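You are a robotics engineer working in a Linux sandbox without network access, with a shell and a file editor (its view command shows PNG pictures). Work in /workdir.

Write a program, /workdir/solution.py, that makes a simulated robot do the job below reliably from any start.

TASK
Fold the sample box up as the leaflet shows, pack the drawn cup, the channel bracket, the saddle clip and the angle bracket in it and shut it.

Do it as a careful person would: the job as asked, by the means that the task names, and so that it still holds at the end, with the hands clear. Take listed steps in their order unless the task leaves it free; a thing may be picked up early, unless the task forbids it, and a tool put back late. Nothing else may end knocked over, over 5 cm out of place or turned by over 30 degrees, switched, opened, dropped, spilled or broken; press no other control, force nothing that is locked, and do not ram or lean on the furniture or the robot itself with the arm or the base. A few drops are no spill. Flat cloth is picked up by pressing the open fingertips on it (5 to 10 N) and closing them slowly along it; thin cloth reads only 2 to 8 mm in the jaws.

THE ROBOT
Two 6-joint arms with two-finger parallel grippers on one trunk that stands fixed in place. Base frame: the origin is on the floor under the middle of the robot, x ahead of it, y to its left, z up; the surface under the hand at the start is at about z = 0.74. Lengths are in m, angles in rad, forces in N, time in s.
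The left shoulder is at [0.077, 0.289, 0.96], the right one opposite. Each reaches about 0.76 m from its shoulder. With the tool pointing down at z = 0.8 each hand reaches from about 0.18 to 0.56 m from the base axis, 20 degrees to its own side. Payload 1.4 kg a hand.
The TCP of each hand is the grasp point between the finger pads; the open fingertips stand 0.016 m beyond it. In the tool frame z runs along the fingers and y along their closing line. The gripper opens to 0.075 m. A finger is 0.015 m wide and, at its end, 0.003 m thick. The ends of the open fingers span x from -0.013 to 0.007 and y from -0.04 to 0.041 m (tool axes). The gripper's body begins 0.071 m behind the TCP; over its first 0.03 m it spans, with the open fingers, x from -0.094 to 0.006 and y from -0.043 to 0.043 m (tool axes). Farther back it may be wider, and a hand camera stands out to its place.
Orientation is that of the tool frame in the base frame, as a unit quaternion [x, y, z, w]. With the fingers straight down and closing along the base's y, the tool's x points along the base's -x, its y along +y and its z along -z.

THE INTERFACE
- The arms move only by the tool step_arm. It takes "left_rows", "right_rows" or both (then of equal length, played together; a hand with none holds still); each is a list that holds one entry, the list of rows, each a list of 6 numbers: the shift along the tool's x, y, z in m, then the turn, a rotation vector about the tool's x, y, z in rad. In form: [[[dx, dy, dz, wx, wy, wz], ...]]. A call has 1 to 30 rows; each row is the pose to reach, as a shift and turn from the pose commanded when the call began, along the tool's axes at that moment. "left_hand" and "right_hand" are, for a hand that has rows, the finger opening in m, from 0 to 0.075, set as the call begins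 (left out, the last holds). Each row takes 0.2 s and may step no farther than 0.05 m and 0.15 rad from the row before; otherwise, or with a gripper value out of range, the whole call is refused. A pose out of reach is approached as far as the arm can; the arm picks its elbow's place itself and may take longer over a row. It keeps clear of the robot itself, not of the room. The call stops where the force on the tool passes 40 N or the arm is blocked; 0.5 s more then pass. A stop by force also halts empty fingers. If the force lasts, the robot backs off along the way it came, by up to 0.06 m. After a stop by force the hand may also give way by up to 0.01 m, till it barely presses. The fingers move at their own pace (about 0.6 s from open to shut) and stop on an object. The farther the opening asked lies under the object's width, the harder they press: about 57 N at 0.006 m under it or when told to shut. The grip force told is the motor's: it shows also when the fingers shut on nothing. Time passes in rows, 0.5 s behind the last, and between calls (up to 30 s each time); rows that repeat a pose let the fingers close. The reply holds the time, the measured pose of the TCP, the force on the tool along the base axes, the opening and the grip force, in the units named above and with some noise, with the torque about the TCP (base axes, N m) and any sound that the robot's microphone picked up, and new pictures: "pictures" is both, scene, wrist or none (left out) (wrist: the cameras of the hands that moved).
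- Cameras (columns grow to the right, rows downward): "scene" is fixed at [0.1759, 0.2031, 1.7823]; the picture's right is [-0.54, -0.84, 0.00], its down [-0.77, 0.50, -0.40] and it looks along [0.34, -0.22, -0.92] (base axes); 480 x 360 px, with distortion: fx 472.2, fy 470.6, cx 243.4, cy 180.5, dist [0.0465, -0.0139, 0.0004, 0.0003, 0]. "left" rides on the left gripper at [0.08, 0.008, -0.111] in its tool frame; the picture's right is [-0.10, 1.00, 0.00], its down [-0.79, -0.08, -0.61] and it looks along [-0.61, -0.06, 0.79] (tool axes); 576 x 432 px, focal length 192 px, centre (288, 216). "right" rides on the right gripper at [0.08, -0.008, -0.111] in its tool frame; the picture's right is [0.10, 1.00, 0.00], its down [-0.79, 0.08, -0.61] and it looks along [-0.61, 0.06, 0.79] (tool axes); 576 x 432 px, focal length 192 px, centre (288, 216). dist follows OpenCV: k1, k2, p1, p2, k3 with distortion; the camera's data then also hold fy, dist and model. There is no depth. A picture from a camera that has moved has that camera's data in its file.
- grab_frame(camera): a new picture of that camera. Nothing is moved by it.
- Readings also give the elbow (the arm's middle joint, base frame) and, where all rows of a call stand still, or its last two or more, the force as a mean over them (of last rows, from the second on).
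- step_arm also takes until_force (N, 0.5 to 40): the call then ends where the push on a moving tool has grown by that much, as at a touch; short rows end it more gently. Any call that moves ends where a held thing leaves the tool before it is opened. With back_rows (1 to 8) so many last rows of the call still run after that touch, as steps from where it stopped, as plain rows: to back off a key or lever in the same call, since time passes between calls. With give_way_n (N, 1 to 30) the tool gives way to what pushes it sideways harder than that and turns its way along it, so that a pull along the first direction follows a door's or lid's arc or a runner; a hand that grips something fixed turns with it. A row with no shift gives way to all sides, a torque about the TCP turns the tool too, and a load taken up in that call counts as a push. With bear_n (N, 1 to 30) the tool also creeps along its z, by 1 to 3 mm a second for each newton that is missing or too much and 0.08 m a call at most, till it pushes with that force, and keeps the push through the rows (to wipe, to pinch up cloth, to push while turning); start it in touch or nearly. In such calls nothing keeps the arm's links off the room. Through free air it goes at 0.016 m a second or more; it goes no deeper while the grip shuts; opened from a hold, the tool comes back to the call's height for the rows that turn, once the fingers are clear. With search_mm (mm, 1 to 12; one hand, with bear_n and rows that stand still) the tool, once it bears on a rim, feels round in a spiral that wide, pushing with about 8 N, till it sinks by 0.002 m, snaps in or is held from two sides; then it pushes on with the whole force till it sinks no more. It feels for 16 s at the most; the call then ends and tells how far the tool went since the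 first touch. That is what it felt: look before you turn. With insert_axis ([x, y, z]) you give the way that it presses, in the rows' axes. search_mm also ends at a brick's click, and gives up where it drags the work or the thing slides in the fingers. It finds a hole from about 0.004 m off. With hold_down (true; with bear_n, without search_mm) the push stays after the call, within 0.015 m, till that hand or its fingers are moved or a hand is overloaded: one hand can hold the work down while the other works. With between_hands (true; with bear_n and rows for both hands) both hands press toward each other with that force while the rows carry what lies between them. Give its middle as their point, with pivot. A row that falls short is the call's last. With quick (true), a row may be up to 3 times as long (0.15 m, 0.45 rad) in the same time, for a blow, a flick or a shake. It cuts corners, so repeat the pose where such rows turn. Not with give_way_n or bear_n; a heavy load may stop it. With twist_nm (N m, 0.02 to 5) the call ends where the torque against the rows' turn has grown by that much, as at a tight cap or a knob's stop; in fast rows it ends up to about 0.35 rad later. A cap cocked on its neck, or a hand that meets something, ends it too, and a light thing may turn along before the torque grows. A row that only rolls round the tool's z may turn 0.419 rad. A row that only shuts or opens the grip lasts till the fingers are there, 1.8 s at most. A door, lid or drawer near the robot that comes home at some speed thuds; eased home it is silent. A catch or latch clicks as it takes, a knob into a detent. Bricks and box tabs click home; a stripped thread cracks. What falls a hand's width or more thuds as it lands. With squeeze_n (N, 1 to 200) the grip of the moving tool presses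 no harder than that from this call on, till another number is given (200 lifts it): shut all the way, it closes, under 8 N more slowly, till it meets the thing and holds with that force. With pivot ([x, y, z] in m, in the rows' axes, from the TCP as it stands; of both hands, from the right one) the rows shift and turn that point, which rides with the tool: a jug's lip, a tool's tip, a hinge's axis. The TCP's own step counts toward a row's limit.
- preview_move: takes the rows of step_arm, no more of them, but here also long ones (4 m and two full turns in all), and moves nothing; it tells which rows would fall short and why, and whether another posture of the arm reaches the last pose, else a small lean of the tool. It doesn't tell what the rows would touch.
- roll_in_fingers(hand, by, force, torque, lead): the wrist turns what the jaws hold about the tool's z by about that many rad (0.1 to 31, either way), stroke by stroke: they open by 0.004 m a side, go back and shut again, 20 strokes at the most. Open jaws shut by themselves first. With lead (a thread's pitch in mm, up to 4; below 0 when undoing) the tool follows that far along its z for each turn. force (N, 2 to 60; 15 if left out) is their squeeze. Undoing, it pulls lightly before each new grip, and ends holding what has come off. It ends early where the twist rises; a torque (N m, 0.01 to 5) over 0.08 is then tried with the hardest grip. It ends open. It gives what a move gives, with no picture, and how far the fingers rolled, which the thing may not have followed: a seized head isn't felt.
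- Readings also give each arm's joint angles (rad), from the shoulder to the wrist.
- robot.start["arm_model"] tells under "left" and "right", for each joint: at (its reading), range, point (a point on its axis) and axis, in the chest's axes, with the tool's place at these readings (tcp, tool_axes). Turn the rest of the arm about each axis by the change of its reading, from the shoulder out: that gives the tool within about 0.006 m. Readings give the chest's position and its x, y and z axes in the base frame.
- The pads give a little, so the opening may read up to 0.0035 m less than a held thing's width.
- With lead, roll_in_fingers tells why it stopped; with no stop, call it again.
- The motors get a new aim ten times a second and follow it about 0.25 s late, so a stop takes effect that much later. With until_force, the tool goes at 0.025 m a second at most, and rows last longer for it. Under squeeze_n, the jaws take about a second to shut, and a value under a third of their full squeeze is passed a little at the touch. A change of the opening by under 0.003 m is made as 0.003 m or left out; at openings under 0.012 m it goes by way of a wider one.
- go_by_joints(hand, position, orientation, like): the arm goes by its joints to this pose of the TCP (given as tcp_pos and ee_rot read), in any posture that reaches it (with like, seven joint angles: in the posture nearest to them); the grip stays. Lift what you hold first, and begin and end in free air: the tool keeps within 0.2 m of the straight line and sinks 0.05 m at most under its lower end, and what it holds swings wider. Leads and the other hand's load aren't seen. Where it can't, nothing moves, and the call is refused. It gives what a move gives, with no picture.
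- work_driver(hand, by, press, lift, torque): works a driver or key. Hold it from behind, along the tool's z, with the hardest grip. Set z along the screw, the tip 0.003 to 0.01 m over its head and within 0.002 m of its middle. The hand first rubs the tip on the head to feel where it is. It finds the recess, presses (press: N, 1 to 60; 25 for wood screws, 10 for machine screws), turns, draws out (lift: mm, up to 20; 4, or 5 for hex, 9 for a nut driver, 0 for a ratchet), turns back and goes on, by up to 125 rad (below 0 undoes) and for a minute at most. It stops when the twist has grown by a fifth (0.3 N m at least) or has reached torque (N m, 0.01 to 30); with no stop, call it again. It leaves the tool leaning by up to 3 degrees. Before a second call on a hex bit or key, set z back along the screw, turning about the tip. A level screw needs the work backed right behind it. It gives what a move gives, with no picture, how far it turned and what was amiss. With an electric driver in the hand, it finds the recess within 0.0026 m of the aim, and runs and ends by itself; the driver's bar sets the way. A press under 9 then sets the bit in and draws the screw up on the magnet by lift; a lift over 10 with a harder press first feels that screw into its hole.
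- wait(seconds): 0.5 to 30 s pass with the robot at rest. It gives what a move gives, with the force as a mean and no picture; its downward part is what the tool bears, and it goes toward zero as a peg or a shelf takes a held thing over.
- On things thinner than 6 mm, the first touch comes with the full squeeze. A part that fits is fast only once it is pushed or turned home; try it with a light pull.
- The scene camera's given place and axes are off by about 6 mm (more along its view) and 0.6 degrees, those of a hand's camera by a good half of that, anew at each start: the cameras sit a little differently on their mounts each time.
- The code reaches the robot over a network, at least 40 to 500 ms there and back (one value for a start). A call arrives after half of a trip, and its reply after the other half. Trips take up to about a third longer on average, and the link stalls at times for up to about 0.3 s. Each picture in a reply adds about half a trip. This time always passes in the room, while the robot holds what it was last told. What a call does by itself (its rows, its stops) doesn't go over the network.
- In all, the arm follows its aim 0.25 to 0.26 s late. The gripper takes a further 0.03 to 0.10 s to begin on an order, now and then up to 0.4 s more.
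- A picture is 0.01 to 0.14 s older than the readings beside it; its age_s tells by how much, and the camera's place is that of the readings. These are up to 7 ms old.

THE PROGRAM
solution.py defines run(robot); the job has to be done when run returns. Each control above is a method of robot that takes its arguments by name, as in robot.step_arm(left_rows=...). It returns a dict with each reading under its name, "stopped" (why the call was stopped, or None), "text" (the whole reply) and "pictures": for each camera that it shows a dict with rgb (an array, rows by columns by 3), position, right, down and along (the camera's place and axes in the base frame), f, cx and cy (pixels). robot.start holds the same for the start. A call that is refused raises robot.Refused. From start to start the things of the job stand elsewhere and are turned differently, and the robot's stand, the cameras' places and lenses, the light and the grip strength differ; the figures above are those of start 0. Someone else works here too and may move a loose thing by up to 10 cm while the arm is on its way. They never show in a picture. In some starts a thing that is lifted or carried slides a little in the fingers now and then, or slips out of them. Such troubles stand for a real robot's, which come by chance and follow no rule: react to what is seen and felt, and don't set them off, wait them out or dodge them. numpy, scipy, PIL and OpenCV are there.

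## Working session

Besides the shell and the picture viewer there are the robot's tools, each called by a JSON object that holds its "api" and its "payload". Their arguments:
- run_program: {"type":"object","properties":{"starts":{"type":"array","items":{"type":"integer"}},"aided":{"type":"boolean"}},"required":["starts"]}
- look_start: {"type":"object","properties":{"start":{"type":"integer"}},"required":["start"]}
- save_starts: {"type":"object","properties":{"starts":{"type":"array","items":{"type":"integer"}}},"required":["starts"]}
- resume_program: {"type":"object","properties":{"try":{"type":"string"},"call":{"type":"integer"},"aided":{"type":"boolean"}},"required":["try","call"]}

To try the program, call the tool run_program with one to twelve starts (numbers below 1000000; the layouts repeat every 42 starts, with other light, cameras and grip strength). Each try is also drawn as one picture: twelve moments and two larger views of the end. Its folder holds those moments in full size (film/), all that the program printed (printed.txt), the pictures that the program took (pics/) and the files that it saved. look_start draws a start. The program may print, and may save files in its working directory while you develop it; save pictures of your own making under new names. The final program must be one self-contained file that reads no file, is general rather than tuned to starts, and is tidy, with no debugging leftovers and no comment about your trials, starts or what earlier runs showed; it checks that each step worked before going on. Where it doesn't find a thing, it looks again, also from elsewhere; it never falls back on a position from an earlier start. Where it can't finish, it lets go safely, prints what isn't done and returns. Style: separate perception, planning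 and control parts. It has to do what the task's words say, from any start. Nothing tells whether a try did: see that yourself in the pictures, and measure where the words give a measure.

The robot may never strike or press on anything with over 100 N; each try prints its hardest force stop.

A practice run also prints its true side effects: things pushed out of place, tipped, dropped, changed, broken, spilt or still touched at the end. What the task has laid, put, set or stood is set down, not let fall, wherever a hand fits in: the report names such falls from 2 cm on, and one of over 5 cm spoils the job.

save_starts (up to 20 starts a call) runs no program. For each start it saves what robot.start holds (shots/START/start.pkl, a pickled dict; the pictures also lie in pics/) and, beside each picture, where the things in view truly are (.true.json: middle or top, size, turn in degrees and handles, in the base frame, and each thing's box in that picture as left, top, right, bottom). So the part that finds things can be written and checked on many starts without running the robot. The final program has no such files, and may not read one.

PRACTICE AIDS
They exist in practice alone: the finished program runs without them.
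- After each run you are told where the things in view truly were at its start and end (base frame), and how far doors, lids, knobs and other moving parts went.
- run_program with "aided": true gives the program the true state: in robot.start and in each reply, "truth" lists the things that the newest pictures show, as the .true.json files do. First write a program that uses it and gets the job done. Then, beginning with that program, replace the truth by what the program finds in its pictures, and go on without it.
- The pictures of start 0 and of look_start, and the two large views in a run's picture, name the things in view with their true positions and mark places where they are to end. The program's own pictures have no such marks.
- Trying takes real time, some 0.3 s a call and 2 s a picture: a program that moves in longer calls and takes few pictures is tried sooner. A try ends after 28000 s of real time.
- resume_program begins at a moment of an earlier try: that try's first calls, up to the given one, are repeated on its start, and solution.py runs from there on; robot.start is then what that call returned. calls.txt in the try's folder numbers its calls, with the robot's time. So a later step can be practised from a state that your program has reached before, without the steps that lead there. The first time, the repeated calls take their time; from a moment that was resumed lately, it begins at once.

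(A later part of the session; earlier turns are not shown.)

```bash
cd /workdir; wc -l src/*.py dev/*.py | tail -80; cat src/s9b_job.py
```

```text
    67 src/s0_head.py
   107 src/s1_arm.py
   153 src/s2_box.py
    69 src/s2b_parts.py
   123 src/s3_view.py
   172 src/s4_boxfit.py
   136 src/s5_partfind.py
    36 src/s6_eyes.py
   184 src/s7_control.py
   240 src/s8_plan.py
   394 src/s9a_moves.py
   438 src/s9b_job.py
    68 dev/base.py
    26 dev/body.py
    12 dev/clear.py
    25 dev/dry.py
    75 dev/dry2.py
    27 dev/e1.py
    21 dev/e10.py
    14 dev/e11.py
    10 dev/e12.py
     9 dev/e13.py
     4 dev/e14.py
    20 dev/e2.py
    34 dev/e3.py
    41 dev/e4.py
    35 dev/e5.py
    12 dev/e6.py
    26 dev/e7.py
    30 dev/e8.py
    21 dev/e9.py
    13 dev/exp.py
    60 dev/j1.py
   136 dev/layer.py
    75 dev/model.py
    30 dev/off.py
   199 dev/ops.py
    19 dev/rec.py
    23 dev/reg.py
    14 dev/resume.py
   108 dev/rig.py
    16 dev/sheet.py
     8 dev/truth.py
    42 dev/vis0.py
    23 dev/x1.py
    22 dev/x2.py
  3417 total
# ======================================================================================== the job

# Where a closed hand holds the box down: place, the fingers' way, the camera's side and the force, all in the box's axes.
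HOLDS = {'base': ((-13, 40, 3), (0.1, -0.85, -1), (-1, 0, 0), (0, 0, -28)),
         'back of the base': ((-11, 69, 3), (0.28, -0.8, -1), (-1, -0.15, 0), (0, 0, -28)),
         'lid': ((-13, 150, 3), (0.27, 0.92, -1), (-1, -0.13, 0), (0, 0, -25)),
         'lid further out': ((-13, 166, 3), (0.27, 0.85, -1), (-1, -0.13, 0), (0, 0, -25)),
         'rim': ((0, -76, 54), (0.2, 0.75, -1), (-1, 0.4, 0), (0, 0, -20)),
         'rim, leaning back': ((35, -76, 55), (0.2, 1.2, -1), (-1, 0, 0), (0, 5, -20))}
FRONT_FOLDS = {('front',): np.r_[0:70:3, 78, 84, 90], ('rim', 'inner'): np.r_[0:70:3.7, 80, 90]}
LID_FOLDS = {('back',): np.arange(0, 97, 6), ('lid',): np.arange(-6, 97, 6)}


class Job:
    """The steps. Each first looks how things stand, does what is left to do, and ends only when it has seen the result."""

    def __init__(self, robot):
        self.calibration = Calibration()
        self.rig = Rig(robot, self.calibration)
        self.eyes, self.room, self.arms = Eyes(self.rig), Room(), list(self.rig.arms.values())
        self.holds, self.standing = {}, set()

    def steps(self):
        return [('find the blank and the parts', self.survey), ('make room', self.make_room),
                ('fold up the sides', self.fold_sides), ('turn in the front ears', self.fold_front_ears),
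                ('roll and lock the front wall', self.fold_front), ('turn in the back ears', self.fold_back_ears),
                ('fold the wings and the flap', self.fold_lid_edges), ('raise the back wall', self.raise_back),
                ('pack the parts', self.pack), ('shut the lid', self.shut)]

    def work(self):
        steps = self.steps()
        while steps and self.attempt(*steps[0]):
            steps.pop(0)
        self.let_go()
        print('Not done: ' + ', '.join(title for title, _ in steps) + '.' if steps else 'The box is folded, packed and shut.')

    def attempt(self, title, step):
        for _ in range(5):
            try:
                step()
                return True
            except (Trouble, self.rig.robot.Refused) as trouble:
                print(f'Trying to {title}: {trouble}')
                self.let_go()
        return False

    @property
    def box(self):
        return self.room.box

    @property
    def lid_arm(self):
        return self.rig.arms['left' if self.box.mirror > 0 else 'right']

    @property
    def front_arm(self):
        return self.lid_arm.other

    # ---- moving about

    def travel(self, arm, p, R, gap=None, point=TIP, load=None):
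        if self.holds.pop(arm.hand, None):
            arm.rise(0.02)
        arm.use_point(point)
        arm.wobble = np.zeros(6)
        arm.move(*route(arm, p, R, self.room, arm.opening if gap is None else max(arm.opening, gap), load), gap=gap)
        arm.anchor()

    def rest(self, *arms):
        for arm in sorted(arms, key=lambda arm: -SIDE[arm.hand] * arm.goal[0][1]):
            p, R = rest_pose(arm.hand)
            if np.linalg.norm(arm.goal[0] - p) > 0.001:
                self.travel(arm, p, R)

    def let_go(self):
        """Opens the fingers a little, backs both hands off the work and takes them aside."""
        self.holds.clear()
        for _ in range(3):
            try:
                for arm in sorted(self.arms, key=lambda arm: -arm.goal[0][2]):
                    arm.use_point(TIP)
                    p, R = arm.pose()
                    arm.move((p, R), gap=min(FULL_GAP, arm.opening + 0.01), squeeze_n=200, hold=2)
                    arm.move((p + np.clip(TABLE + 0.2 - p[2], 0, 0.07) * unit(UP - R[:, 2]), R), step=0.015)
                self.rest(*self.arms)
                return
            except (Stopped, self.rig.robot.Refused):
                continue

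    def hold(self, arm, name):
        """Holds the box down with this arm, having taken the other one aside."""
        place, z, x, force = HOLDS[name]
        if self.holds.get(arm.hand) == name:
            return
        self.rest(arm.other)
        self.approach(arm, lambda box: (box.at(*place) + 0.04 * UP, box.tool(z, x)), gap=0.0)
        arm.move(gap=0.0, squeeze_n=200)
        press(arm, self.box.at(*place), self.box.tool(z, x), self.box.way(*force))
        self.holds[arm.hand] = name

    # ---- looking at the box

    def look(self, arm, *searches):
        """Updates the box, and the arm's place against it, from that arm's camera; searches for it if it has been moved."""
        views = [self.eyes.view(arm.hand)]
        box = track_box(views, self.box, self.calibration, searches)
        quality, amount = box_quality(views, box)
        if quality < 0.6 or amount < 25:
            views += [self.eyes.view(camera) for camera in ('scene', arm.other.hand) if camera not in self.holds]
            moved = search_box(views, box, 0.14, box.yaw + rad(np.arange(-45, 46, 3)))
            box = max((track_box(views, guess, self.calibration, searches) for guess in (self.box, moved)), key=lambda guess: box_score(views, guess))
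            box = track_box(views, box, self.calibration, searches)
            if max(box_quality(seen, box)[0] for seen in (views, views[:1])) < 0.45:
                raise Trouble('the box does not look as it should')
        self.room.move_box(box)
        arm.wobble = views[0].wobble

    def approach(self, arm, pose_for, *searches, gap=None, point=TIP):
        """Goes to a pose that depends on the box and looks from there; follows if the box is elsewhere."""
        for _ in range(3):
            before = self.box
            self.travel(arm, *pose_for(before), gap, point)
            self.look(arm, *searches)
            if np.linalg.norm(self.box.middle - before.middle) < 0.015:
                return
            if self.holds:
                raise Trouble('the box has slipped')
        raise Trouble('the box does not stay in its place')

    def survey(self):
        """Finds the blank, calibrates arms and cameras on it, and maps the table and the parts."""
        self.rest(*self.arms)
        self.calibration.values[:] = 0
        views = [self.eyes.view(camera) for camera in ('scene', *SIDE)]
        box = search_box(views, Box((0.42, 0), 0, 1), 0.3, rad(np.arange(-180, 180, 5)))
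        if np.cos(box.yaw) < 0:
            box = Box(box.middle, wrap(box.yaw + np.pi), -1)
        kept = []
        for arm in self.arms:
            for p, R in survey_poses(arm.hand, box):
                if arm.slack(p, R) > -0.1:
                    self.travel(arm, p, R)
                    views.append(self.eyes.view(arm.hand))
                    if register(views[-1], box, self.calibration):
                        kept.append(views[-1])
                        box = fit_box(kept, box, self.calibration, (3, 3), shift=0.03, wobble=0.002, calibrate=True)
            self.rest(arm)
        views.append(self.eyes.view('scene'))
        kept += [view for view in (views[0], views[-1]) if register(view, box, self.calibration)]
        if min(sum(view.camera == hand for view in kept) for hand in SIDE) < 5:
            raise Trouble('the blank is not seen well enough')
        box = fit_box(kept, box, self.calibration, (3, 3, 3), shift=0.03, wobble=0.002, calibrate=True)
        if max(abs(view.wobble).max() for view in kept) > 0.012:
            raise Trouble('the blank has moved while it was measured')
        for view in views:
            self.calibration.place(view)
        table = Table(views, box)
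        self.room.table, self.room.box = table, box
        self.room.parts = find_parts(views, SHAPES, likely_places(views, table))

    def bring_box(self, work):
        """Takes the box to the station for a stage of the work, unless it is there: by a wall if one stands."""
        arm = self.front_arm
        for _ in range(10):
            goal = station(self.box, self.room.table, work)
            if np.linalg.norm(goal.middle - self.box.middle) < 0.009 and abs(self.box.yaw) < rad(3) and not snag(self.box, self.room.table, work):
                return
            wall = next((name for name in ('front', 'far side') if name in self.standing), None)
            if wall:
                self.rest(arm.other)
                self.approach(arm, lambda box: wall_pose(box, wall, 60), gap=0.035)
                slide(arm, self.box, wall, goal)
                self.room.move_box(self.box.towards(goal, 1))
            else:
                strokes, after = plan_drag(arm, self.lid_arm, self.room, goal)
                for dragger, (start, _, R) in strokes.items():
                    self.travel(dragger, start + 0.03 * UP, R, 0.0)
                drag(self.rig, strokes)
                self.room.move_box(after)
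            self.look(arm)
        raise Trouble('the box does not come to its place')

    # ---- parts

    def note_parts(self, views, near=None):
        """Updates the parts that the views show, near a place or anywhere. Gives their names."""
        places = [self.room.on_floor(place) for place in likely_places(views, self.room.table, near, 0.13) + ([] if near is None else [near])]
        known = self.room.parts
        names = [name for name in SHAPES if near is None or name not in known or np.linalg.norm(known[name].middle - near) < 0.2]
        found = find_parts(views, names, places, 0.45)
        known.update(found)
        return set(found)

    def search_parts(self):
        """Looks over the whole table for parts."""
        views = []
        for arm in self.arms:
            self.rest(arm.other)
            for x, y in ((0.26, 0.5), (0.45, 0.55), (0.62, 0.4), (0.6, 0.15), (0.3, 0.15)):
                self.travel(arm, *next(viewpoints(arm.hand, np.array([x, y * SIDE[arm.hand], TABLE]))))
                views.append(self.eyes.view(arm.hand))
        self.rest(*self.arms)
        self.note_parts(views + [self.eyes.view('scene')])

    def locate(self, name):
        """Makes sure where a part is by a close look; searches the table if it is not about where it was."""
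        for _ in range(3):
            if name in self.room.parts:
                place = self.room.parts[name].middle
                arm = min(self.arms, key=lambda arm: np.linalg.norm(place - shoulder(arm.hand)))
                self.rest(arm.other)
                for p, R in viewpoints(arm.hand, place):
                    self.travel(arm, p, R)
                    if name in self.note_parts([self.eyes.view(arm.hand)], place):
                        return
                del self.room.parts[name]
            self.search_parts()
        raise Trouble(f'the {name} is not to be found')

    def work_area(self):
        return swept_area(self.box, [station(self.box, self.room.table, work) for work in STATIONS])

    def park_places(self, name):
        area = self.work_area()
        return lambda arm: parking_places(arm, self.room.parts[name], self.room, area)

    def carry(self, name, places_for):
        """Takes a part to one of some places. Tells whether there was a way; the room then has the part where it was last seen."""
        for _ in range(5):
            plan = plan_carry(self.room.parts[name], self.arms, self.room, places_for)
            if plan is None:
                return False
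            grip, target = plan
            arm, (p, R) = grip.arm, grip.pose(grip.part, 0.035)
            if np.linalg.norm(arm.goal[0] - p) < 0.02 and np.linalg.norm(turn_between(arm.goal[1], R)) < 0.35 and _ > 0:
                break
            self.rest(arm.other)
            self.travel(arm, p, R, grip.gap)
            if name not in self.note_parts([self.eyes.view(arm.hand)], grip.part.middle):
                self.locate(name)
        if not take(grip):
            self.locate(name)
            return True
        del self.room.parts[name]
        try:
            self.travel(arm, *grip.pose(target, 0.02), load=grip.load())
            set_down(grip, target)
        except Stopped:
            self.room.parts[name] = Part(name, self.room.on_floor(arm.pose()[0]), 0)
            raise
        self.room.parts[name] = target
        self.travel(arm, *grip.pose(target, 0.07))
        if name not in self.note_parts([self.eyes.view(arm.hand)], target.middle):
            self.locate(name)
        return True

    def in_the_way(self, part):
        """Whether a part lies where the box has to go, or too far off to be taken from above."""
        return from_shoulder(part.middle) > 0.48 or np.linalg.norm(self.work_area() - part.middle[:2], axis=1).min() < 0.052

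    def make_room(self):
        for name in SHAPES:
            if name not in self.room.parts or self.room.parts[name].match < 0.55:
                self.locate(name)
        for _ in range(12):
            waiting = sorted(filter(self.in_the_way, self.room.parts.values()), key=lambda part: part.middle[0])
            if not waiting:
                return
            if not any(self.carry(part.name, self.park_places(part.name)) for part in waiting):
                break
        raise Trouble('a part cannot be moved aside')

    def pack(self):
        self.rest(*self.arms)
        for name in sorted(SHAPES, key=lambda name: name not in self.room.parts):
            for _ in range(6):
                if name not in self.room.parts:
                    self.locate(name)
                if well_packed(self.box, self.room.parts[name]):
                    break
                if not (self.carry(name, lambda arm: packing_places(arm, self.room.parts[name], self.room)) or self.carry(name, self.park_places(name))):
                    raise Trouble(f'there is no grip on the {name}')
            else:
                raise Trouble(f'the {name} does not get into the box')

    # ---- folds

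    def expect(self, folds):
        self.room.box = self.box.changed(folds=folds)

    def look_at_panel(self, arm, name):
        """Gives the fold of a side, a wing or the flap. A low one shows best from within, a standing one from above."""
        for _ in range(2):
            low = self.box.folds[name] < 40
            ears = [{(panel.name,): np.arange(-60, 100, 4)} for panel in PANELS if panel.parent == name and not low]
            self.approach(arm, lambda box: (Crease(box, name).at(-30 if low else 20, 0, 75), Crease(box, name).tool(0)),
                          {(name,): np.arange(0, 60 if low else 125, 4)}, *ears, gap=0.06)
            if low == (self.box.folds[name] < 40):
                break
        return self.box.folds[name]

    def start_panel(self, arm, name, behind):
        if self.box.folds[name] < 40 and self.look_at_panel(arm, name) < 8:
            self.expect({name: 12})
            loosen(arm, Crease(self.box, name), (16, 24), behind)

    def fold_up(self, arm, name, enough, top):
        """Pushes a started panel over until it stays at about the given fold at least."""
        for pushes in range(4):
            angle = self.look_at_panel(arm, name)
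            if angle >= enough - 2 * max(pushes - 1, 0):
                self.standing.add(name)
                return
            if pushes and angle < 8:
                break
            top = min(top + (angle > 50) * (3 + enough - angle), 170)
            self.expect({name: enough + 5})
            push_over(arm, Crease(self.box, name), max(angle, 12), top)
        raise Trouble(f'the {name} does not stay up')

    def fold_sides(self):
        for name, work, top in (('far side', 'far side', 151), ('near side', 'walls', 145)):
            if name not in self.standing:
                self.bring_box(work)
                self.hold(self.lid_arm, 'back of the base')
                self.start_panel(self.front_arm, name, 16)
                self.fold_up(self.front_arm, name, 81, top)

    def fold_ear(self, arm, name):
        side = name.split()[0] + ' side'
        for _ in range(4):
            self.approach(arm, lambda box: ear_pose(box, name, 45, height=55, turn=ear_range(arm, box.changed(folds={name: 0}), name)[0] + 30),
                          {(side,): np.arange(66, 110, 4)}, {(name,): np.arange(-60, 125, 3)}, gap=0.04)
            if self.box.folds[name] > 72:
                return
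            box = self.box
            self.expect({name: 88})
            turn_ear(arm, box, name)
        raise Trouble(f'the {name} does not stay in')

    def fold_front_ears(self):
        self.bring_box('walls')
        self.hold(self.lid_arm, 'back of the base')
        for end in ENDS:
            self.fold_ear(self.front_arm, end + ' front ear')

    def fold_front(self):
        arm, clicks, pressed = self.front_arm, self.rig.clicks, 0
        self.bring_box('walls')
        self.hold(self.lid_arm, 'base')
        for _ in range(9):
            self.approach(arm, lambda box: (box.at(-8, -135 + 0.5 * box.folds['front'], 75 + 0.4 * box.folds['front']), Crease(box, 'front').tool(0)), FRONT_FOLDS)
            box = self.box
            wall, bend = box.folds['front'], box.folds['rim'] + box.folds['inner']
            if wall > 78 and bend > 150:
                self.expect({'front': 90, 'rim': 90, 'inner': 90})
                if self.rig.clicks > clicks + 1 or pressed > 1:
                    self.standing.add('front')
                    return
                press_rim(arm, box)
                pressed += 1
            elif wall > 35 and bend > 35:
                self.expect({'front': 75, 'rim': 70, 'inner': 70})
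                roll_over(arm, box)
            elif wall + bend > 22 and wall > 7:
                self.expect({'front': 52, 'rim': 30, 'inner': 20})
                FrontLift(arm, box, 0.032).crease_rim()
            else:
                if 2 * wall + bend < 10:
                    loosen(arm, Crease(box, 'inner'), (22, 31), 18)
                    box = box.changed(folds={'front': 0, 'rim': 3, 'inner': 9})
                self.expect({'front': 15, 'rim': 8, 'inner': 12})
                FrontLift(arm, box, 0.014).begin()
        raise Trouble('the front wall does not lock')

    def fold_back_ears(self):
        self.bring_box('back ears')
        self.hold(self.front_arm, 'rim')
        for end in ENDS:
            self.fold_ear(self.lid_arm, end + ' back ear')

    def fold_lid_edges(self):
        self.bring_box('lid')
        self.rest(self.front_arm)
        for name in ('far wing', 'flap', 'near wing'):
            self.start_panel(self.lid_arm, name, 18)
        for name, holder, enough, top in (('near wing', 'lid', 93, 164), ('far wing', 'lid', 93, 164), ('flap', 'lid further out', 58, 113)):
            if name not in self.standing:
                self.hold(self.front_arm, holder)
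                self.fold_up(self.lid_arm, name, enough, top)

    def sweep_lid(self, last):
        """Raises the lid, first by its wing if it lies too low for a finger, and leaves the hand bearing on it."""
        arm = self.lid_arm
        for _ in range(3):
            self.approach(arm, lambda box: wing_pose(box, lid_slope(box), 85), LID_FOLDS, gap=0.035)
            if lid_slope(self.box) > 17:
                p, R = sweep_pose(self.box, *sweep_folds(self.box, last)[0])
                self.travel(arm, p + self.box.way(0, 0.018, 0.06), R, 0.07, Crease(self.box, 'back').fingertip(0.07, outer=True))
                sweep(arm, self.box, last)
                return
            lift_by_wing(arm, self.box)
            self.expect({'back': 25, 'lid': 8})
        raise Trouble('the lid does not come up')

    def raise_back(self):
        self.bring_box('shut')
        self.hold(self.front_arm, 'rim, leaning back')
        self.sweep_lid(20)
        self.rig.wait(6)
        ease_back(self.lid_arm, self.box, 20)
        self.look(self.lid_arm, LID_FOLDS)
        if self.box.folds['back'] < 20:
            raise Trouble('the back wall does not stay raised')

    def shut(self):
        arm, backing = self.front_arm, self.lid_arm
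        self.hold(arm, 'rim, leaning back')
        self.sweep_lid(46)
        self.expect({'back': 88, 'lid': 46})
        self.look(backing, {('back',): np.arange(76, 95, 3), ('lid',): np.arange(30, 66, 3)})
        straddle(backing, self.box)
        self.expect({'back': 90, 'lid': 55})
        point = Crease(self.box, 'back').fingertip(0.06, outer=True)
        self.holds.clear()
        arm.rise(0.02)
        self.approach(arm, lambda box: tuck_pose(box, 52, 138, 0, height=45)[:2], {('lid',): np.arange(36, 76, 3)}, gap=0.06, point=point)
        tuck_in(arm, backing, self.box)
        self.expect({'back': 90, 'lid': 90, 'flap': 88, 'near wing': 92, 'far wing': 92})
        self.rest(backing)
        self.rig.wait(10)
        self.approach(arm, lambda box: (box.at(-60, -150, 130), box.tool((0, 0, -1), (-1, -0.6, 0))), LID_FOLDS)
        if min(self.box.folds['back'], self.box.folds['lid']) < 85:
            raise Trouble('the lid has not stayed shut')


def run(robot):
    Job(robot).work()
```

```bash
cd /workdir; cat src/s9a_moves.py
```

```text
# ======================================================================================== control: moves on card and parts

class Crease:
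    """A crease as a hand works on it: a point of it, the way out over the flat panel, and the way along it to the hand's camera."""
    SITES = {'inner': ((-12, -139.4), (0, -1), (-1, 0), 46.6, 0), 'front': ((-5, -81.6), (0, -1), (-1, 0), 51, 0),
             'back': ((-15, 81.6), (0, 1), (-1, 0), 51.1, 12), 'flap': ((-12, 285.7), (0, 1), (-1, 0), 42.8, 0)}
    for end, s in ENDS.items():
        SITES.update({end + ' side': ((s * 86.6, -55), (s, 0), (0, -1), 51, 10), end + ' wing': ((s * 82.1, 249), (s, 0), (0, 1), 42.9, 12),
                      end + ' front ear': ((s * 86.6, -78.2), (s, 0), (0, -1), 51, 0), end + ' back ear': ((s * 86.6, 78.2), (s, 0), (0, 1), 51, 0)})

    def __init__(self, box, name):
        origin, outward, along, self.length, self.lean = self.SITES[name]
        self.origin, self.outward, self.along = box.at(*origin, 1.5), box.way(*outward, 0), box.way(*along, 0)

    def way(self, angle):
        return self.outward * np.cos(rad(angle)) + UP * np.sin(rad(angle))

    def at(self, reach, angle=0, height=0):
        return self.origin + (self.way(angle) * reach + UP * height) / 1000

    def polar(self, place):
        """The angle and the reach of a place, as at() takes them."""
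        out, up = (place - self.origin) @ self.outward, (place - self.origin) @ UP
        return 90 - np.degrees(np.arctan2(out, up)), 1000 * np.hypot(out, up)

    def tool(self, tilt):
        return frame(-self.way(90 + tilt) * np.cos(rad(self.lean)) - self.along * np.sin(rad(self.lean)), self.along)

    def fingertip(self, gap, outer):
        """The lowest corner of the finger on the panel's side of the hand, or of the other one."""
        return np.array([0.004 * (self.lean > 0), np.sign(self.tool(0)[:, 1] @ self.outward) * (gap if outer else -gap) / 2, TIP[2]])

    def beyond(self, wall, bend, reach):
        """A place on the outer face of the panel that follows this crease's wall, when the two are bent against each other."""
        return self.at(self.length, wall) + (reach * self.way(wall + bend) + 1.5 * self.way(wall + bend - 90)) / 1000

    def on_inner(self, wall, bend, reach):
        """The same for the inner wall, which follows the front wall by way of the rim."""
        return self.beyond(wall, bend, reach) + 0.0068 * self.way(wall + bend / 2)


def press(arm, p, R, force):
    """Comes down on a place and bears on it."""
    arm.move((p + 0.01 * UP, R))
    arm.settle()
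    arm.move((p, R), (p, R, force), step=0.008, hold=1)


def drag(rig, strokes):
    """Presses both hands' closed fingertips on the flat blank and takes it along."""
    down = -9 * UP
    rig.move({arm: [(start + 0.02 * UP, R), (start, R), (start, R, down)] for arm, (start, _, R) in strokes.items()}, step=0.01, hold=1)
    pulls = {arm: down + 5 * unit(end - start) for arm, (start, end, _) in strokes.items()}
    rig.move({arm: [(start, R, pulls[arm]), (end, R, pulls[arm])] for arm, (start, end, R) in strokes.items()}, step=0.012, hold=1)
    ends = {arm: (np.r_[arm.pose()[0][:2], end[2]], R) for arm, (_, end, R) in strokes.items()}
    rig.move({arm: [(p, R, down), (p, R), (p + 0.06 * UP, R)] for arm, (p, R) in ends.items()})


def wall_pose(box, name, height=0):
    """The pose for pinching the front wall or the far side from above."""
    return box.at(*{'front': (0, -78.2), 'far side': (86.6, -10)}[name], 36 + height), Crease(box, name).tool(0)


def slide(arm, box, name, goal):
    """Pinches a standing wall and slides the box to the goal by it."""
    arm.move(wall_pose(box, name, 40), wall_pose(box, name), gap=0.035, step=0.015)
    arm.settle()
    arm.move(gap=0.0, squeeze_n=30, hold=6)
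    arm.move(*[wall_pose(box.towards(goal, share), name) for share in np.linspace(0, 1, 5)], step=0.015, turn=0.05, hold=1)
    arm.settle()
    arm.move(gap=0.035, squeeze_n=200, hold=2)
    arm.rise(0.06)


def stroke(arm, crease, angle, behind, tilt):
    """One fingertip holds the card down behind the crease; the other hooks the flat panel's cut edge, and the hand tips it up.

    Tells whether the edge stayed on the finger.
    """
    gap = min(FULL_GAP, (crease.length + behind + 7) / 1000)
    p, level, tipped, force = crease.at(-behind, 0, 1.5), crease.tool(tilt), crease.tool(angle), -25 * UP
    arm.use_point(crease.fingertip(gap, outer=False))
    arm.move((p + 0.02 * UP, level), gap=gap)
    arm.anchor()
    press(arm, p, level, force)
    arm.move(gap=0.02, squeeze_n=12, hold=5)
    arm.point = crease.fingertip(max(arm.opening, gap - 0.01), outer=False)
    arm.move((p, level, force - 3 * crease.outward), (p, tipped, force - 3 * crease.outward), turn=0.05, hold=8)
    hooked = arm.opening > 0.036
    arm.move((p, tipped), (p + 0.007 * UP, tipped), (p + 0.03 * UP, tipped), gap=gap, step=0.012)
    return hooked


def loosen(arm, crease, angles, behind):
    """Strokes a flat panel up to each of the angles, after which its edge stays clear of the table."""
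    for angle in angles:
        if not any(stroke(arm, crease, angle, behind, tilt) for tilt in (-3.2, -4.8, -2)):
            raise Trouble('the finger slips off the edge of the card')


def push_over(arm, crease, start, top):
    """Gets a fingertip under a raised panel's edge and pushes it far past upright, so that it springs back to about upright."""
    gap, R, length = (crease.length + 8) / 1000, crease.tool(0), crease.length
    height = length * np.sin(rad(start))

    def tip(angle):
        depth = np.clip(height - 4, 0 if angle < 60 else 10, 12)
        return (crease.at(length, angle, -depth) if angle < 90 else crease.at(length - depth, angle)) + 0.0015 * crease.way(angle - 90)

    arm.use_point(crease.fingertip(gap, outer=True))
    arm.move((crease.at(length + 6, 0, 15 + height), R), gap=gap, squeeze_n=200)
    arm.move((tip(start) + 0.006 * crease.outward, R), step=0.01)
    arm.settle()
    onward = 0.0
    for i, angle in enumerate([start, *np.arange(start + 10, 76, 12)]):
        onward += 2.5 * (i == 1)
        arm.move((tip(angle), R, onward * crease.way(angle + 90) - np.interp(angle, (20, 70), (7, 2)) * crease.way(angle)), step=0.006)
        onward = np.clip(onward + 0.8 * arm.lack(crease.way(angle + 90))[0] * (i > 0), 0, 8)
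    onward, inward, radius, aim, dwell = max(onward, 3), 2.0, length - 10, None, 0
    for _ in range(20):
        now, reach = crease.polar(arm.pose()[0])
        dwell += now > top - 3 or dwell > 0
        if dwell > 4:
            break
        onward = np.clip(onward + (0 if aim is None else np.clip(0.25 * (aim - now), -2, 1.8)), 0, 15)
        inward, aim = np.clip(inward + 0.3 * (reach - radius), -5, 5), min(now + 12, top)
        arm.move((crease.at(radius, aim), R, onward * crease.way(now + 96) - inward * crease.way(now)), step=0.006, hold=3 * (dwell > 0))
    arm.move(*[(tip(angle) + 0.006 * crease.way(angle - 90), R) for angle in np.arange(top, 65, -12)], step=0.012)
    arm.rise(0.03)


def ear_pose(box, name, angle, side=88, height=0, turn=None):
    """The pose for pinching an ear from above. The hand is turned to suit the ear's fold, or else by turn."""
    crease, s = Crease(box, name), ENDS[name.split()[0]]

    def way(fold):
        return crease.along * np.cos(rad(fold)) + crease.way(side + 90) * np.sin(rad(fold))

    return crease.at(30 + height, side) + way(angle) * (0.0315 + 0.0035 * s), frame(-crease.way(88), s * way(angle if turn is None else turn))


def ear_range(arm, box, name):
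    """The first and the last fold at which the wrist can follow an ear."""
    within = [angle for angle in range(int(max(0, box.folds[name])), 151, 2) if arm.slack(*ear_pose(box, name, angle)) > 0.02]
    if len(within) < 10:
        raise Trouble(f'the {name} is out of reach')
    return within[0], within[-1]


def turn_ear(arm, box, name):
    """Pinches an ear and turns it far in, so that it springs back to about square."""
    now, side = box.folds[name], box.folds[name.split()[0] + ' side']
    first, last = ear_range(arm, box, name)
    arm.move(ear_pose(box, name, now, side, 35, first), gap=0.04, squeeze_n=200)
    arm.move(ear_pose(box, name, now, side, 0, first), step=0.015)
    arm.move(ear_pose(box, name, first, side), gap=0.0, hold=3)
    arm.move(*[ear_pose(box, name, angle) for angle in np.linspace(first, last, 21)], turn=0.14)
    arm.rig.wait(5)
    arm.move(*[ear_pose(box, name, angle) for angle in np.linspace(last, 95, 8)], turn=0.14)
    arm.move(gap=0.024, hold=1)
    arm.move(ear_pose(box, name, 95, height=45))


class FrontLift:
    """Lifts the front wall by the inner wall's edge with the outer fingertip. Folds are (wall, bend of the inner wall against it)."""
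    GAP, TILT = 0.06, -10

    def __init__(self, arm, box, depth):
        self.arm, self.crease = arm, Crease(box, 'front')
        self.R, self.start = self.crease.tool(self.TILT), (box.folds['front'], box.folds['rim'] + box.folds['inner'])
        self.depth = min(depth, self.edge(*self.start)[2] - TABLE - 0.0015)

    def edge(self, wall, bend):
        return self.crease.on_inner(wall, bend, 46.6)

    def tip(self, wall, bend):
        if wall + bend < 90 + self.TILT:
            return self.edge(wall, bend) - self.depth * self.crease.way(90 + self.TILT)
        return self.crease.on_inner(wall, bend, 46.6 - 1000 * self.depth)

    def lift(self, *stages):
        arm, crease, way = self.arm, self.crease, [np.array(self.start)]
        arm.use_point(crease.fingertip(self.GAP, outer=True))
        arm.move((self.edge(*self.start) + 0.012 * crease.outward + 0.025 * UP, self.R), gap=self.GAP, squeeze_n=200)
        arm.move((self.tip(*self.start) + 0.007 * crease.outward, self.R), step=0.01)
        arm.settle()
        for stage in stages:
            way += list(np.linspace(way[-1], stage, 2 + int(abs(sum(stage) - sum(way[-1])) / 16))[1:])
        onward = inward = 0.0
        for i, folds in enumerate(way + way[-1:]):
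            low = sum(folds) < 45
            out = unit(self.edge(*folds) - crease.origin) if low else crease.way(sum(folds))
            ahead = np.cross(np.cross(crease.outward, UP), out)
            onward, inward = onward + 1.2 * (i == 1), 4.5 if low else inward
            arm.move((self.tip(*folds), self.R, onward * ahead - inward * out), step=0.006)
            more = (arm.lack(ahead)[0] * (i > 0), 0) if low else arm.lack(ahead, -out)
            onward, inward = np.clip(onward + 0.8 * more[0], 0, 9), np.clip(inward + 0.8 * more[1], -6, 8)

    def begin(self):
        """A first lift, after which the edge stands high enough for a deeper hold."""
        self.lift((35, 35))
        self.arm.rig.wait(3)
        self.arm.move(*[(self.tip(angle, angle) + 0.008 * self.crease.way(2 * angle - 90), self.R) for angle in np.linspace(35, 16, 6)], step=0.015)
        self.arm.move((self.arm.goal[0] + 0.04 * UP + 0.02 * self.crease.outward, self.R))

    def crease_rim(self):
        """Stands the wall up, then bends the inner wall over with a push close to the rim, so that the wall's top crease gives too."""
        self.lift((55, 25), (88, 22))
        arm, crease, top = self.arm, self.crease, self.crease.at(51, 90)
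        force, aim = 3.0, None
        for _ in range(12):
            lever = arm.pose()[0] - top
            now = np.degrees(np.arctan2(-lever @ crease.outward, lever[2]))
            if now > 88:
                break
            if aim is not None:
                force = np.clip(force + (2 if now < aim - 12 else 0.7 if now < aim - 6 else -0.7 if now > aim + 3 else 0), 0, 11)
            aim = min(max(now, 0) + 18, 95)
            arm.move((top + 0.019 * crease.way(90 + aim), self.R, force * crease.way(np.interp(now, (0, 30, 72, 78), (183, 212, 277, 283)))), step=0.006, hold=1)
        arm.rig.wait(3)
        arm.move(*[(arm.goal[0] + up * UP + out * crease.outward, self.R) for up, out in ((0.01, 0), (0.03, 0.02), (0.05, 0.07))], step=0.012)


def roll_over(arm, box):
    """The inner fingertip pushes the inner wall over and down while the outer one backs the front wall.

    Then both pinch the walls flat and slide down them, which draws the tabs into their slots.
    """
    crease, wall, bend = Crease(box, 'front'), box.folds['front'], box.folds['rim'] + box.folds['inner']
    tilt, gap, forces = np.interp(bend, (65, 100), (-12, -30)), 0.036, np.array([2.0, 0.0])
    R, upright = crease.tool(tilt), crease.tool(0)

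    def push(reach, height, R, **options):
        arm.move((crease.at(reach, 0, height), R, -forces @ (UP, crease.outward)), step=0.005, **options)
        forces[:] = np.clip(forces + 0.8 * arm.lack(-UP, -crease.outward) * (1, height < 40), (0, -2), (14, 6))

    way = [crease.on_inner(*folds, 24) for folds in ((wall, bend), (wall / 2 + 45, bend + 10), (88, max(bend + 20, 75)))]
    start = way[0] + 0.018 * crease.way(wall + bend - 90)
    arm.use_point(crease.fingertip(gap, outer=False))
    arm.move((start + 0.03 * UP, R), (start, R), gap=gap, squeeze_n=200, step=0.015)
    arm.move(*[(p, R) for p in way], step=0.008)
    arm.use_point(crease.fingertip(gap, outer=True))
    for i, height in enumerate([*np.linspace(np.clip(box.local(arm.goal[0])[2] - 4, 24, 56), 24, 5), 24]):
        push(2.5, height, crease.tool(min(0, tilt + 12 + 9 * i)))
    if arm.pose()[0][2] > TABLE + 0.04:
        raise Trouble('the inner wall does not go down')
    for gap, height in ((0.026, 20), (0.016, 16)):
        arm.point = crease.fingertip(gap, outer=True)
        push(1.5, height, upright, gap=gap, hold=2)
    arm.use_point(TIP)
    for _ in range(3):
        arm.move((crease.at(-2, 0, 16), crease.tool(-8)), gap=0.0, turn=0.035, hold=2)
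        arm.move((crease.at(-3.4, 0, 16), upright), turn=0.05, hold=1)
        if arm.opening < 0.011:
            break
    arm.move(gap=0.0, squeeze_n=12, hold=3)
    for force in (10, 15, 20, 25) * (0.005 < arm.opening < 0.013):
        arm.move((crease.at(-3.4, 0, 7), upright, -force * UP), step=0.005, hold=2)
        if arm.pose()[0][2] < TABLE + 0.009:
            break
    arm.move((arm.pose()[0], upright, -4 * UP), hold=1)
    arm.move(gap=0.03, squeeze_n=200, hold=2)
    arm.rise(0.08)


def press_rim(arm, box):
    """Pushes the rim down, harder and harder, until the tabs click."""
    p, R, clicks = box.at(0, -77.5, 54), box.tool((0, 0, -1), (-1, 0, 0)), arm.rig.clicks
    arm.move((p + 0.03 * UP, R), gap=0.0, squeeze_n=200, hold=1)
    press(arm, p, R, -10 * UP)
    for force in (18, 25, 30):
        arm.move((p, R, -force * UP), hold=5)
        if arm.rig.clicks > clicks + 1:
            break
    arm.rise(0.04)


def wing_pose(box, angle, back=0):
    """The pose for pinching the near wing while the lid and the back wall stand at this angle."""
    crease = Crease(box, 'back')
    R = frame(-crease.way(90 + 0.2 * angle), crease.way(0.2 * angle))
    return crease.at(128, angle) + 0.063 * crease.along + 0.028 * crease.way(angle + 90) - R[:, 2] * back / 1000, R


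def lift_by_wing(arm, box):
    """Swings the lid up by its wing, which turns between the fingers, so that it stays raised."""
    start = lid_slope(box)
    arm.move(wing_pose(box, start, 40), gap=0.035, squeeze_n=12)
    arm.move(wing_pose(box, start), step=0.015)
    arm.move(gap=0.0, hold=6)
    arm.move(*[wing_pose(box, angle) for angle in np.linspace(start, 80, 13)], step=0.02)
    arm.rig.wait(5)
    arm.move(*[wing_pose(box, angle) for angle in np.linspace(80, 44, 6)], step=0.02)
    arm.move(gap=0.03, squeeze_n=200, hold=2)
    arm.move(wing_pose(box, 44, 85))


def lid_slope(box):
    """How steeply the lid's far edge stands over the back wall's foot."""
    return box.folds['back'] + 0.75 * box.folds['lid']


def sweep_pose(box, wall, bend):
    """The pose in which the outer fingertip bears on the lid from behind."""
    crease = Crease(box, 'back')
    if wall + bend < 85:
        return crease.beyond(wall, bend, 153) + 0.001 * crease.outward - 0.016 * crease.way(85), crease.tool(-5)
    return crease.beyond(wall, bend, 137), crease.tool(-5)


def sweep_folds(box, last):
    """The back wall's and the lid's folds on the way up from how they stand now."""
    start = np.array([box.folds['back'], box.folds['lid']])
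    return [*np.linspace(start, (90, 0), 2 + int(max(90 - sum(start), 0) / 13)), *np.linspace((90, 0), (90, last), 4)[1:]]


def sweep(arm, box, last):
    """Pushes the lid up from behind until the back wall stands and the lid leans in by the last angle."""
    crease, folds = Crease(box, 'back'), sweep_folds(box, last)
    p, R = sweep_pose(box, *folds[0])
    arm.move((p + 0.016 * crease.outward + 0.04 * UP, R), (p + 0.012 * crease.outward - 0.005 * UP, R), step=0.015)
    for wall, bend in folds:
        arm.move((*sweep_pose(box, wall, bend), crease.way(wall + bend + 90) - 2 * crease.way(wall + bend) * (wall + bend < 50)), step=0.012, hold=1)


def ease_back(arm, box, last):
    """After a sweep: lets the lid and the back wall spring back against the fingertip, and lifts off."""
    outward = Crease(box, 'back').outward
    poses = [sweep_pose(box, *folds) for folds in ((90, last), (90, 0), (70, 8), (50, 8), (40, 6))]
    arm.move(*[(p + 0.008 * outward, R) for p, R in poses], step=0.015)
    arm.move((arm.goal[0] + 0.015 * outward + 0.04 * UP, arm.goal[1]), (arm.goal[0] + 0.015 * outward + 0.1 * UP, arm.goal[1]))


def straddle_pose(box, bend):
    """The open hand across the hinge: the outer fingertip backs the back wall, the other one lies on the lid and keeps it at this fold."""
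    wall, lid = np.array([83.6, 38.6]), np.array([-np.sin(rad(bend)), np.cos(rad(bend))])
    hinge = np.array([81.6, 52.6]) + 1.5 * lid[::-1] * (1, -1) - wall
    across = hinge + lid * (np.sqrt((hinge @ lid) ** 2 - hinge @ hinge + 70 ** 2) - hinge @ lid)
    return box.at(0, *wall), box.tool((0, -across[1], across[0]), (-1, 0, 0))


def straddle(arm, box):
    """After a sweep: slides the hand down to the hinge without letting the lid go."""
    p, R = straddle_pose(box, 50)
    arm.move((arm.goal[0], R))
    arm.move(*[(p + box.way(0, back, up), R) for back, up in ((0.012, 0.022), (0.014, 0), (0.002, 0))], step=0.015)
    arm.move((*straddle_pose(box, 62), -2 * UP), turn=0.06)


def tuck_pose(box, bend, reach, tilt, force=(0, 0, 0), height=0):
    """A place on the lid for the front hand's inner fingertip, with the force to push with."""
    crease = Crease(box, 'back')
    return crease.beyond(90, bend, reach) + height / 1000 * UP, crease.tool(tilt), box.way(*force)


def tuck_in(arm, backing, box):
    """One fingertip presses the lid down while the other bends the flap in, until the flap has entered; then the lid goes flat."""
    crease, p, R = Crease(box, 'back'), *straddle_pose(box, 42)
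    arm.move(tuck_pose(box, 52, 138, 0), tuck_pose(box, 60, 138, 0, (0, 0, -0.5)), tuck_pose(box, 66, 136, 0, (0, 0, -1)), step=0.012)
    for bend, reach, tilt, pull, down in ((66, 116, 0, 0.5, 1), (66, 100, 0, 2, 1.5), (66, 87, 0, 4, 2), (71, 87, 4, 4, 2), (76, 87, 8, 4, 2.5), (80, 87, 11, 3, 2.5)):
        arm.rig.move({arm: [tuck_pose(box, bend, reach, tilt, (0, pull, -down))], backing: [(p, R, box.way(0, -0.9 * pull, 0))]}, step=0.008, hold=1)
    arm.point = crease.fingertip(FULL_GAP, outer=True)
    arm.rig.move({arm: [tuck_pose(box, 80, 88, 8, (0, 0, -2.5))], backing: [(p, R)]}, gaps={arm: FULL_GAP}, hold=2)
    arm.move(tuck_pose(box, 84, 90, 0, (0, 0, -3)), tuck_pose(box, 90, 90, -8, (0, 0, -4)), hold=2)
    arm.move(tuck_pose(box, 90, 92, -8, height=20), tuck_pose(box, 90, 108, 0, height=65), step=0.015)
    backing.move((p + box.way(0, 0.05, 0.05), R), (p + box.way(0, 0.1, 0.1), R))


def take(grip):
    """Closes on a part and lifts it just clear. Tells whether the fingers hold something of its width."""
    arm = grip.arm
    arm.move(grip.pose(grip.part, 0.026), gap=grip.gap)
    arm.settle()
    arm.move(grip.pose(grip.part), step=0.01)
    arm.settle()
    arm.move(gap=0.0, squeeze_n=30, hold=7)
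    if not -0.005 < arm.opening - grip.width < 0.005:
        arm.move(gap=grip.gap, hold=2)
        arm.rise(0.04)
        return False
    arm.loaded = True
    arm.move(grip.pose(grip.part, 0.012), step=0.008)
    return True


def set_down(grip, target):
    """Lowers the held part until it stands, lets go and rises."""
    arm = grip.arm
    press(arm, *grip.pose(target), -1.5 * UP)
    arm.loaded = False
    arm.move(grip.pose(target), gap=grip.width + 0.011, hold=3)
    arm.move(grip.pose(target, 0.025), step=0.01)
```

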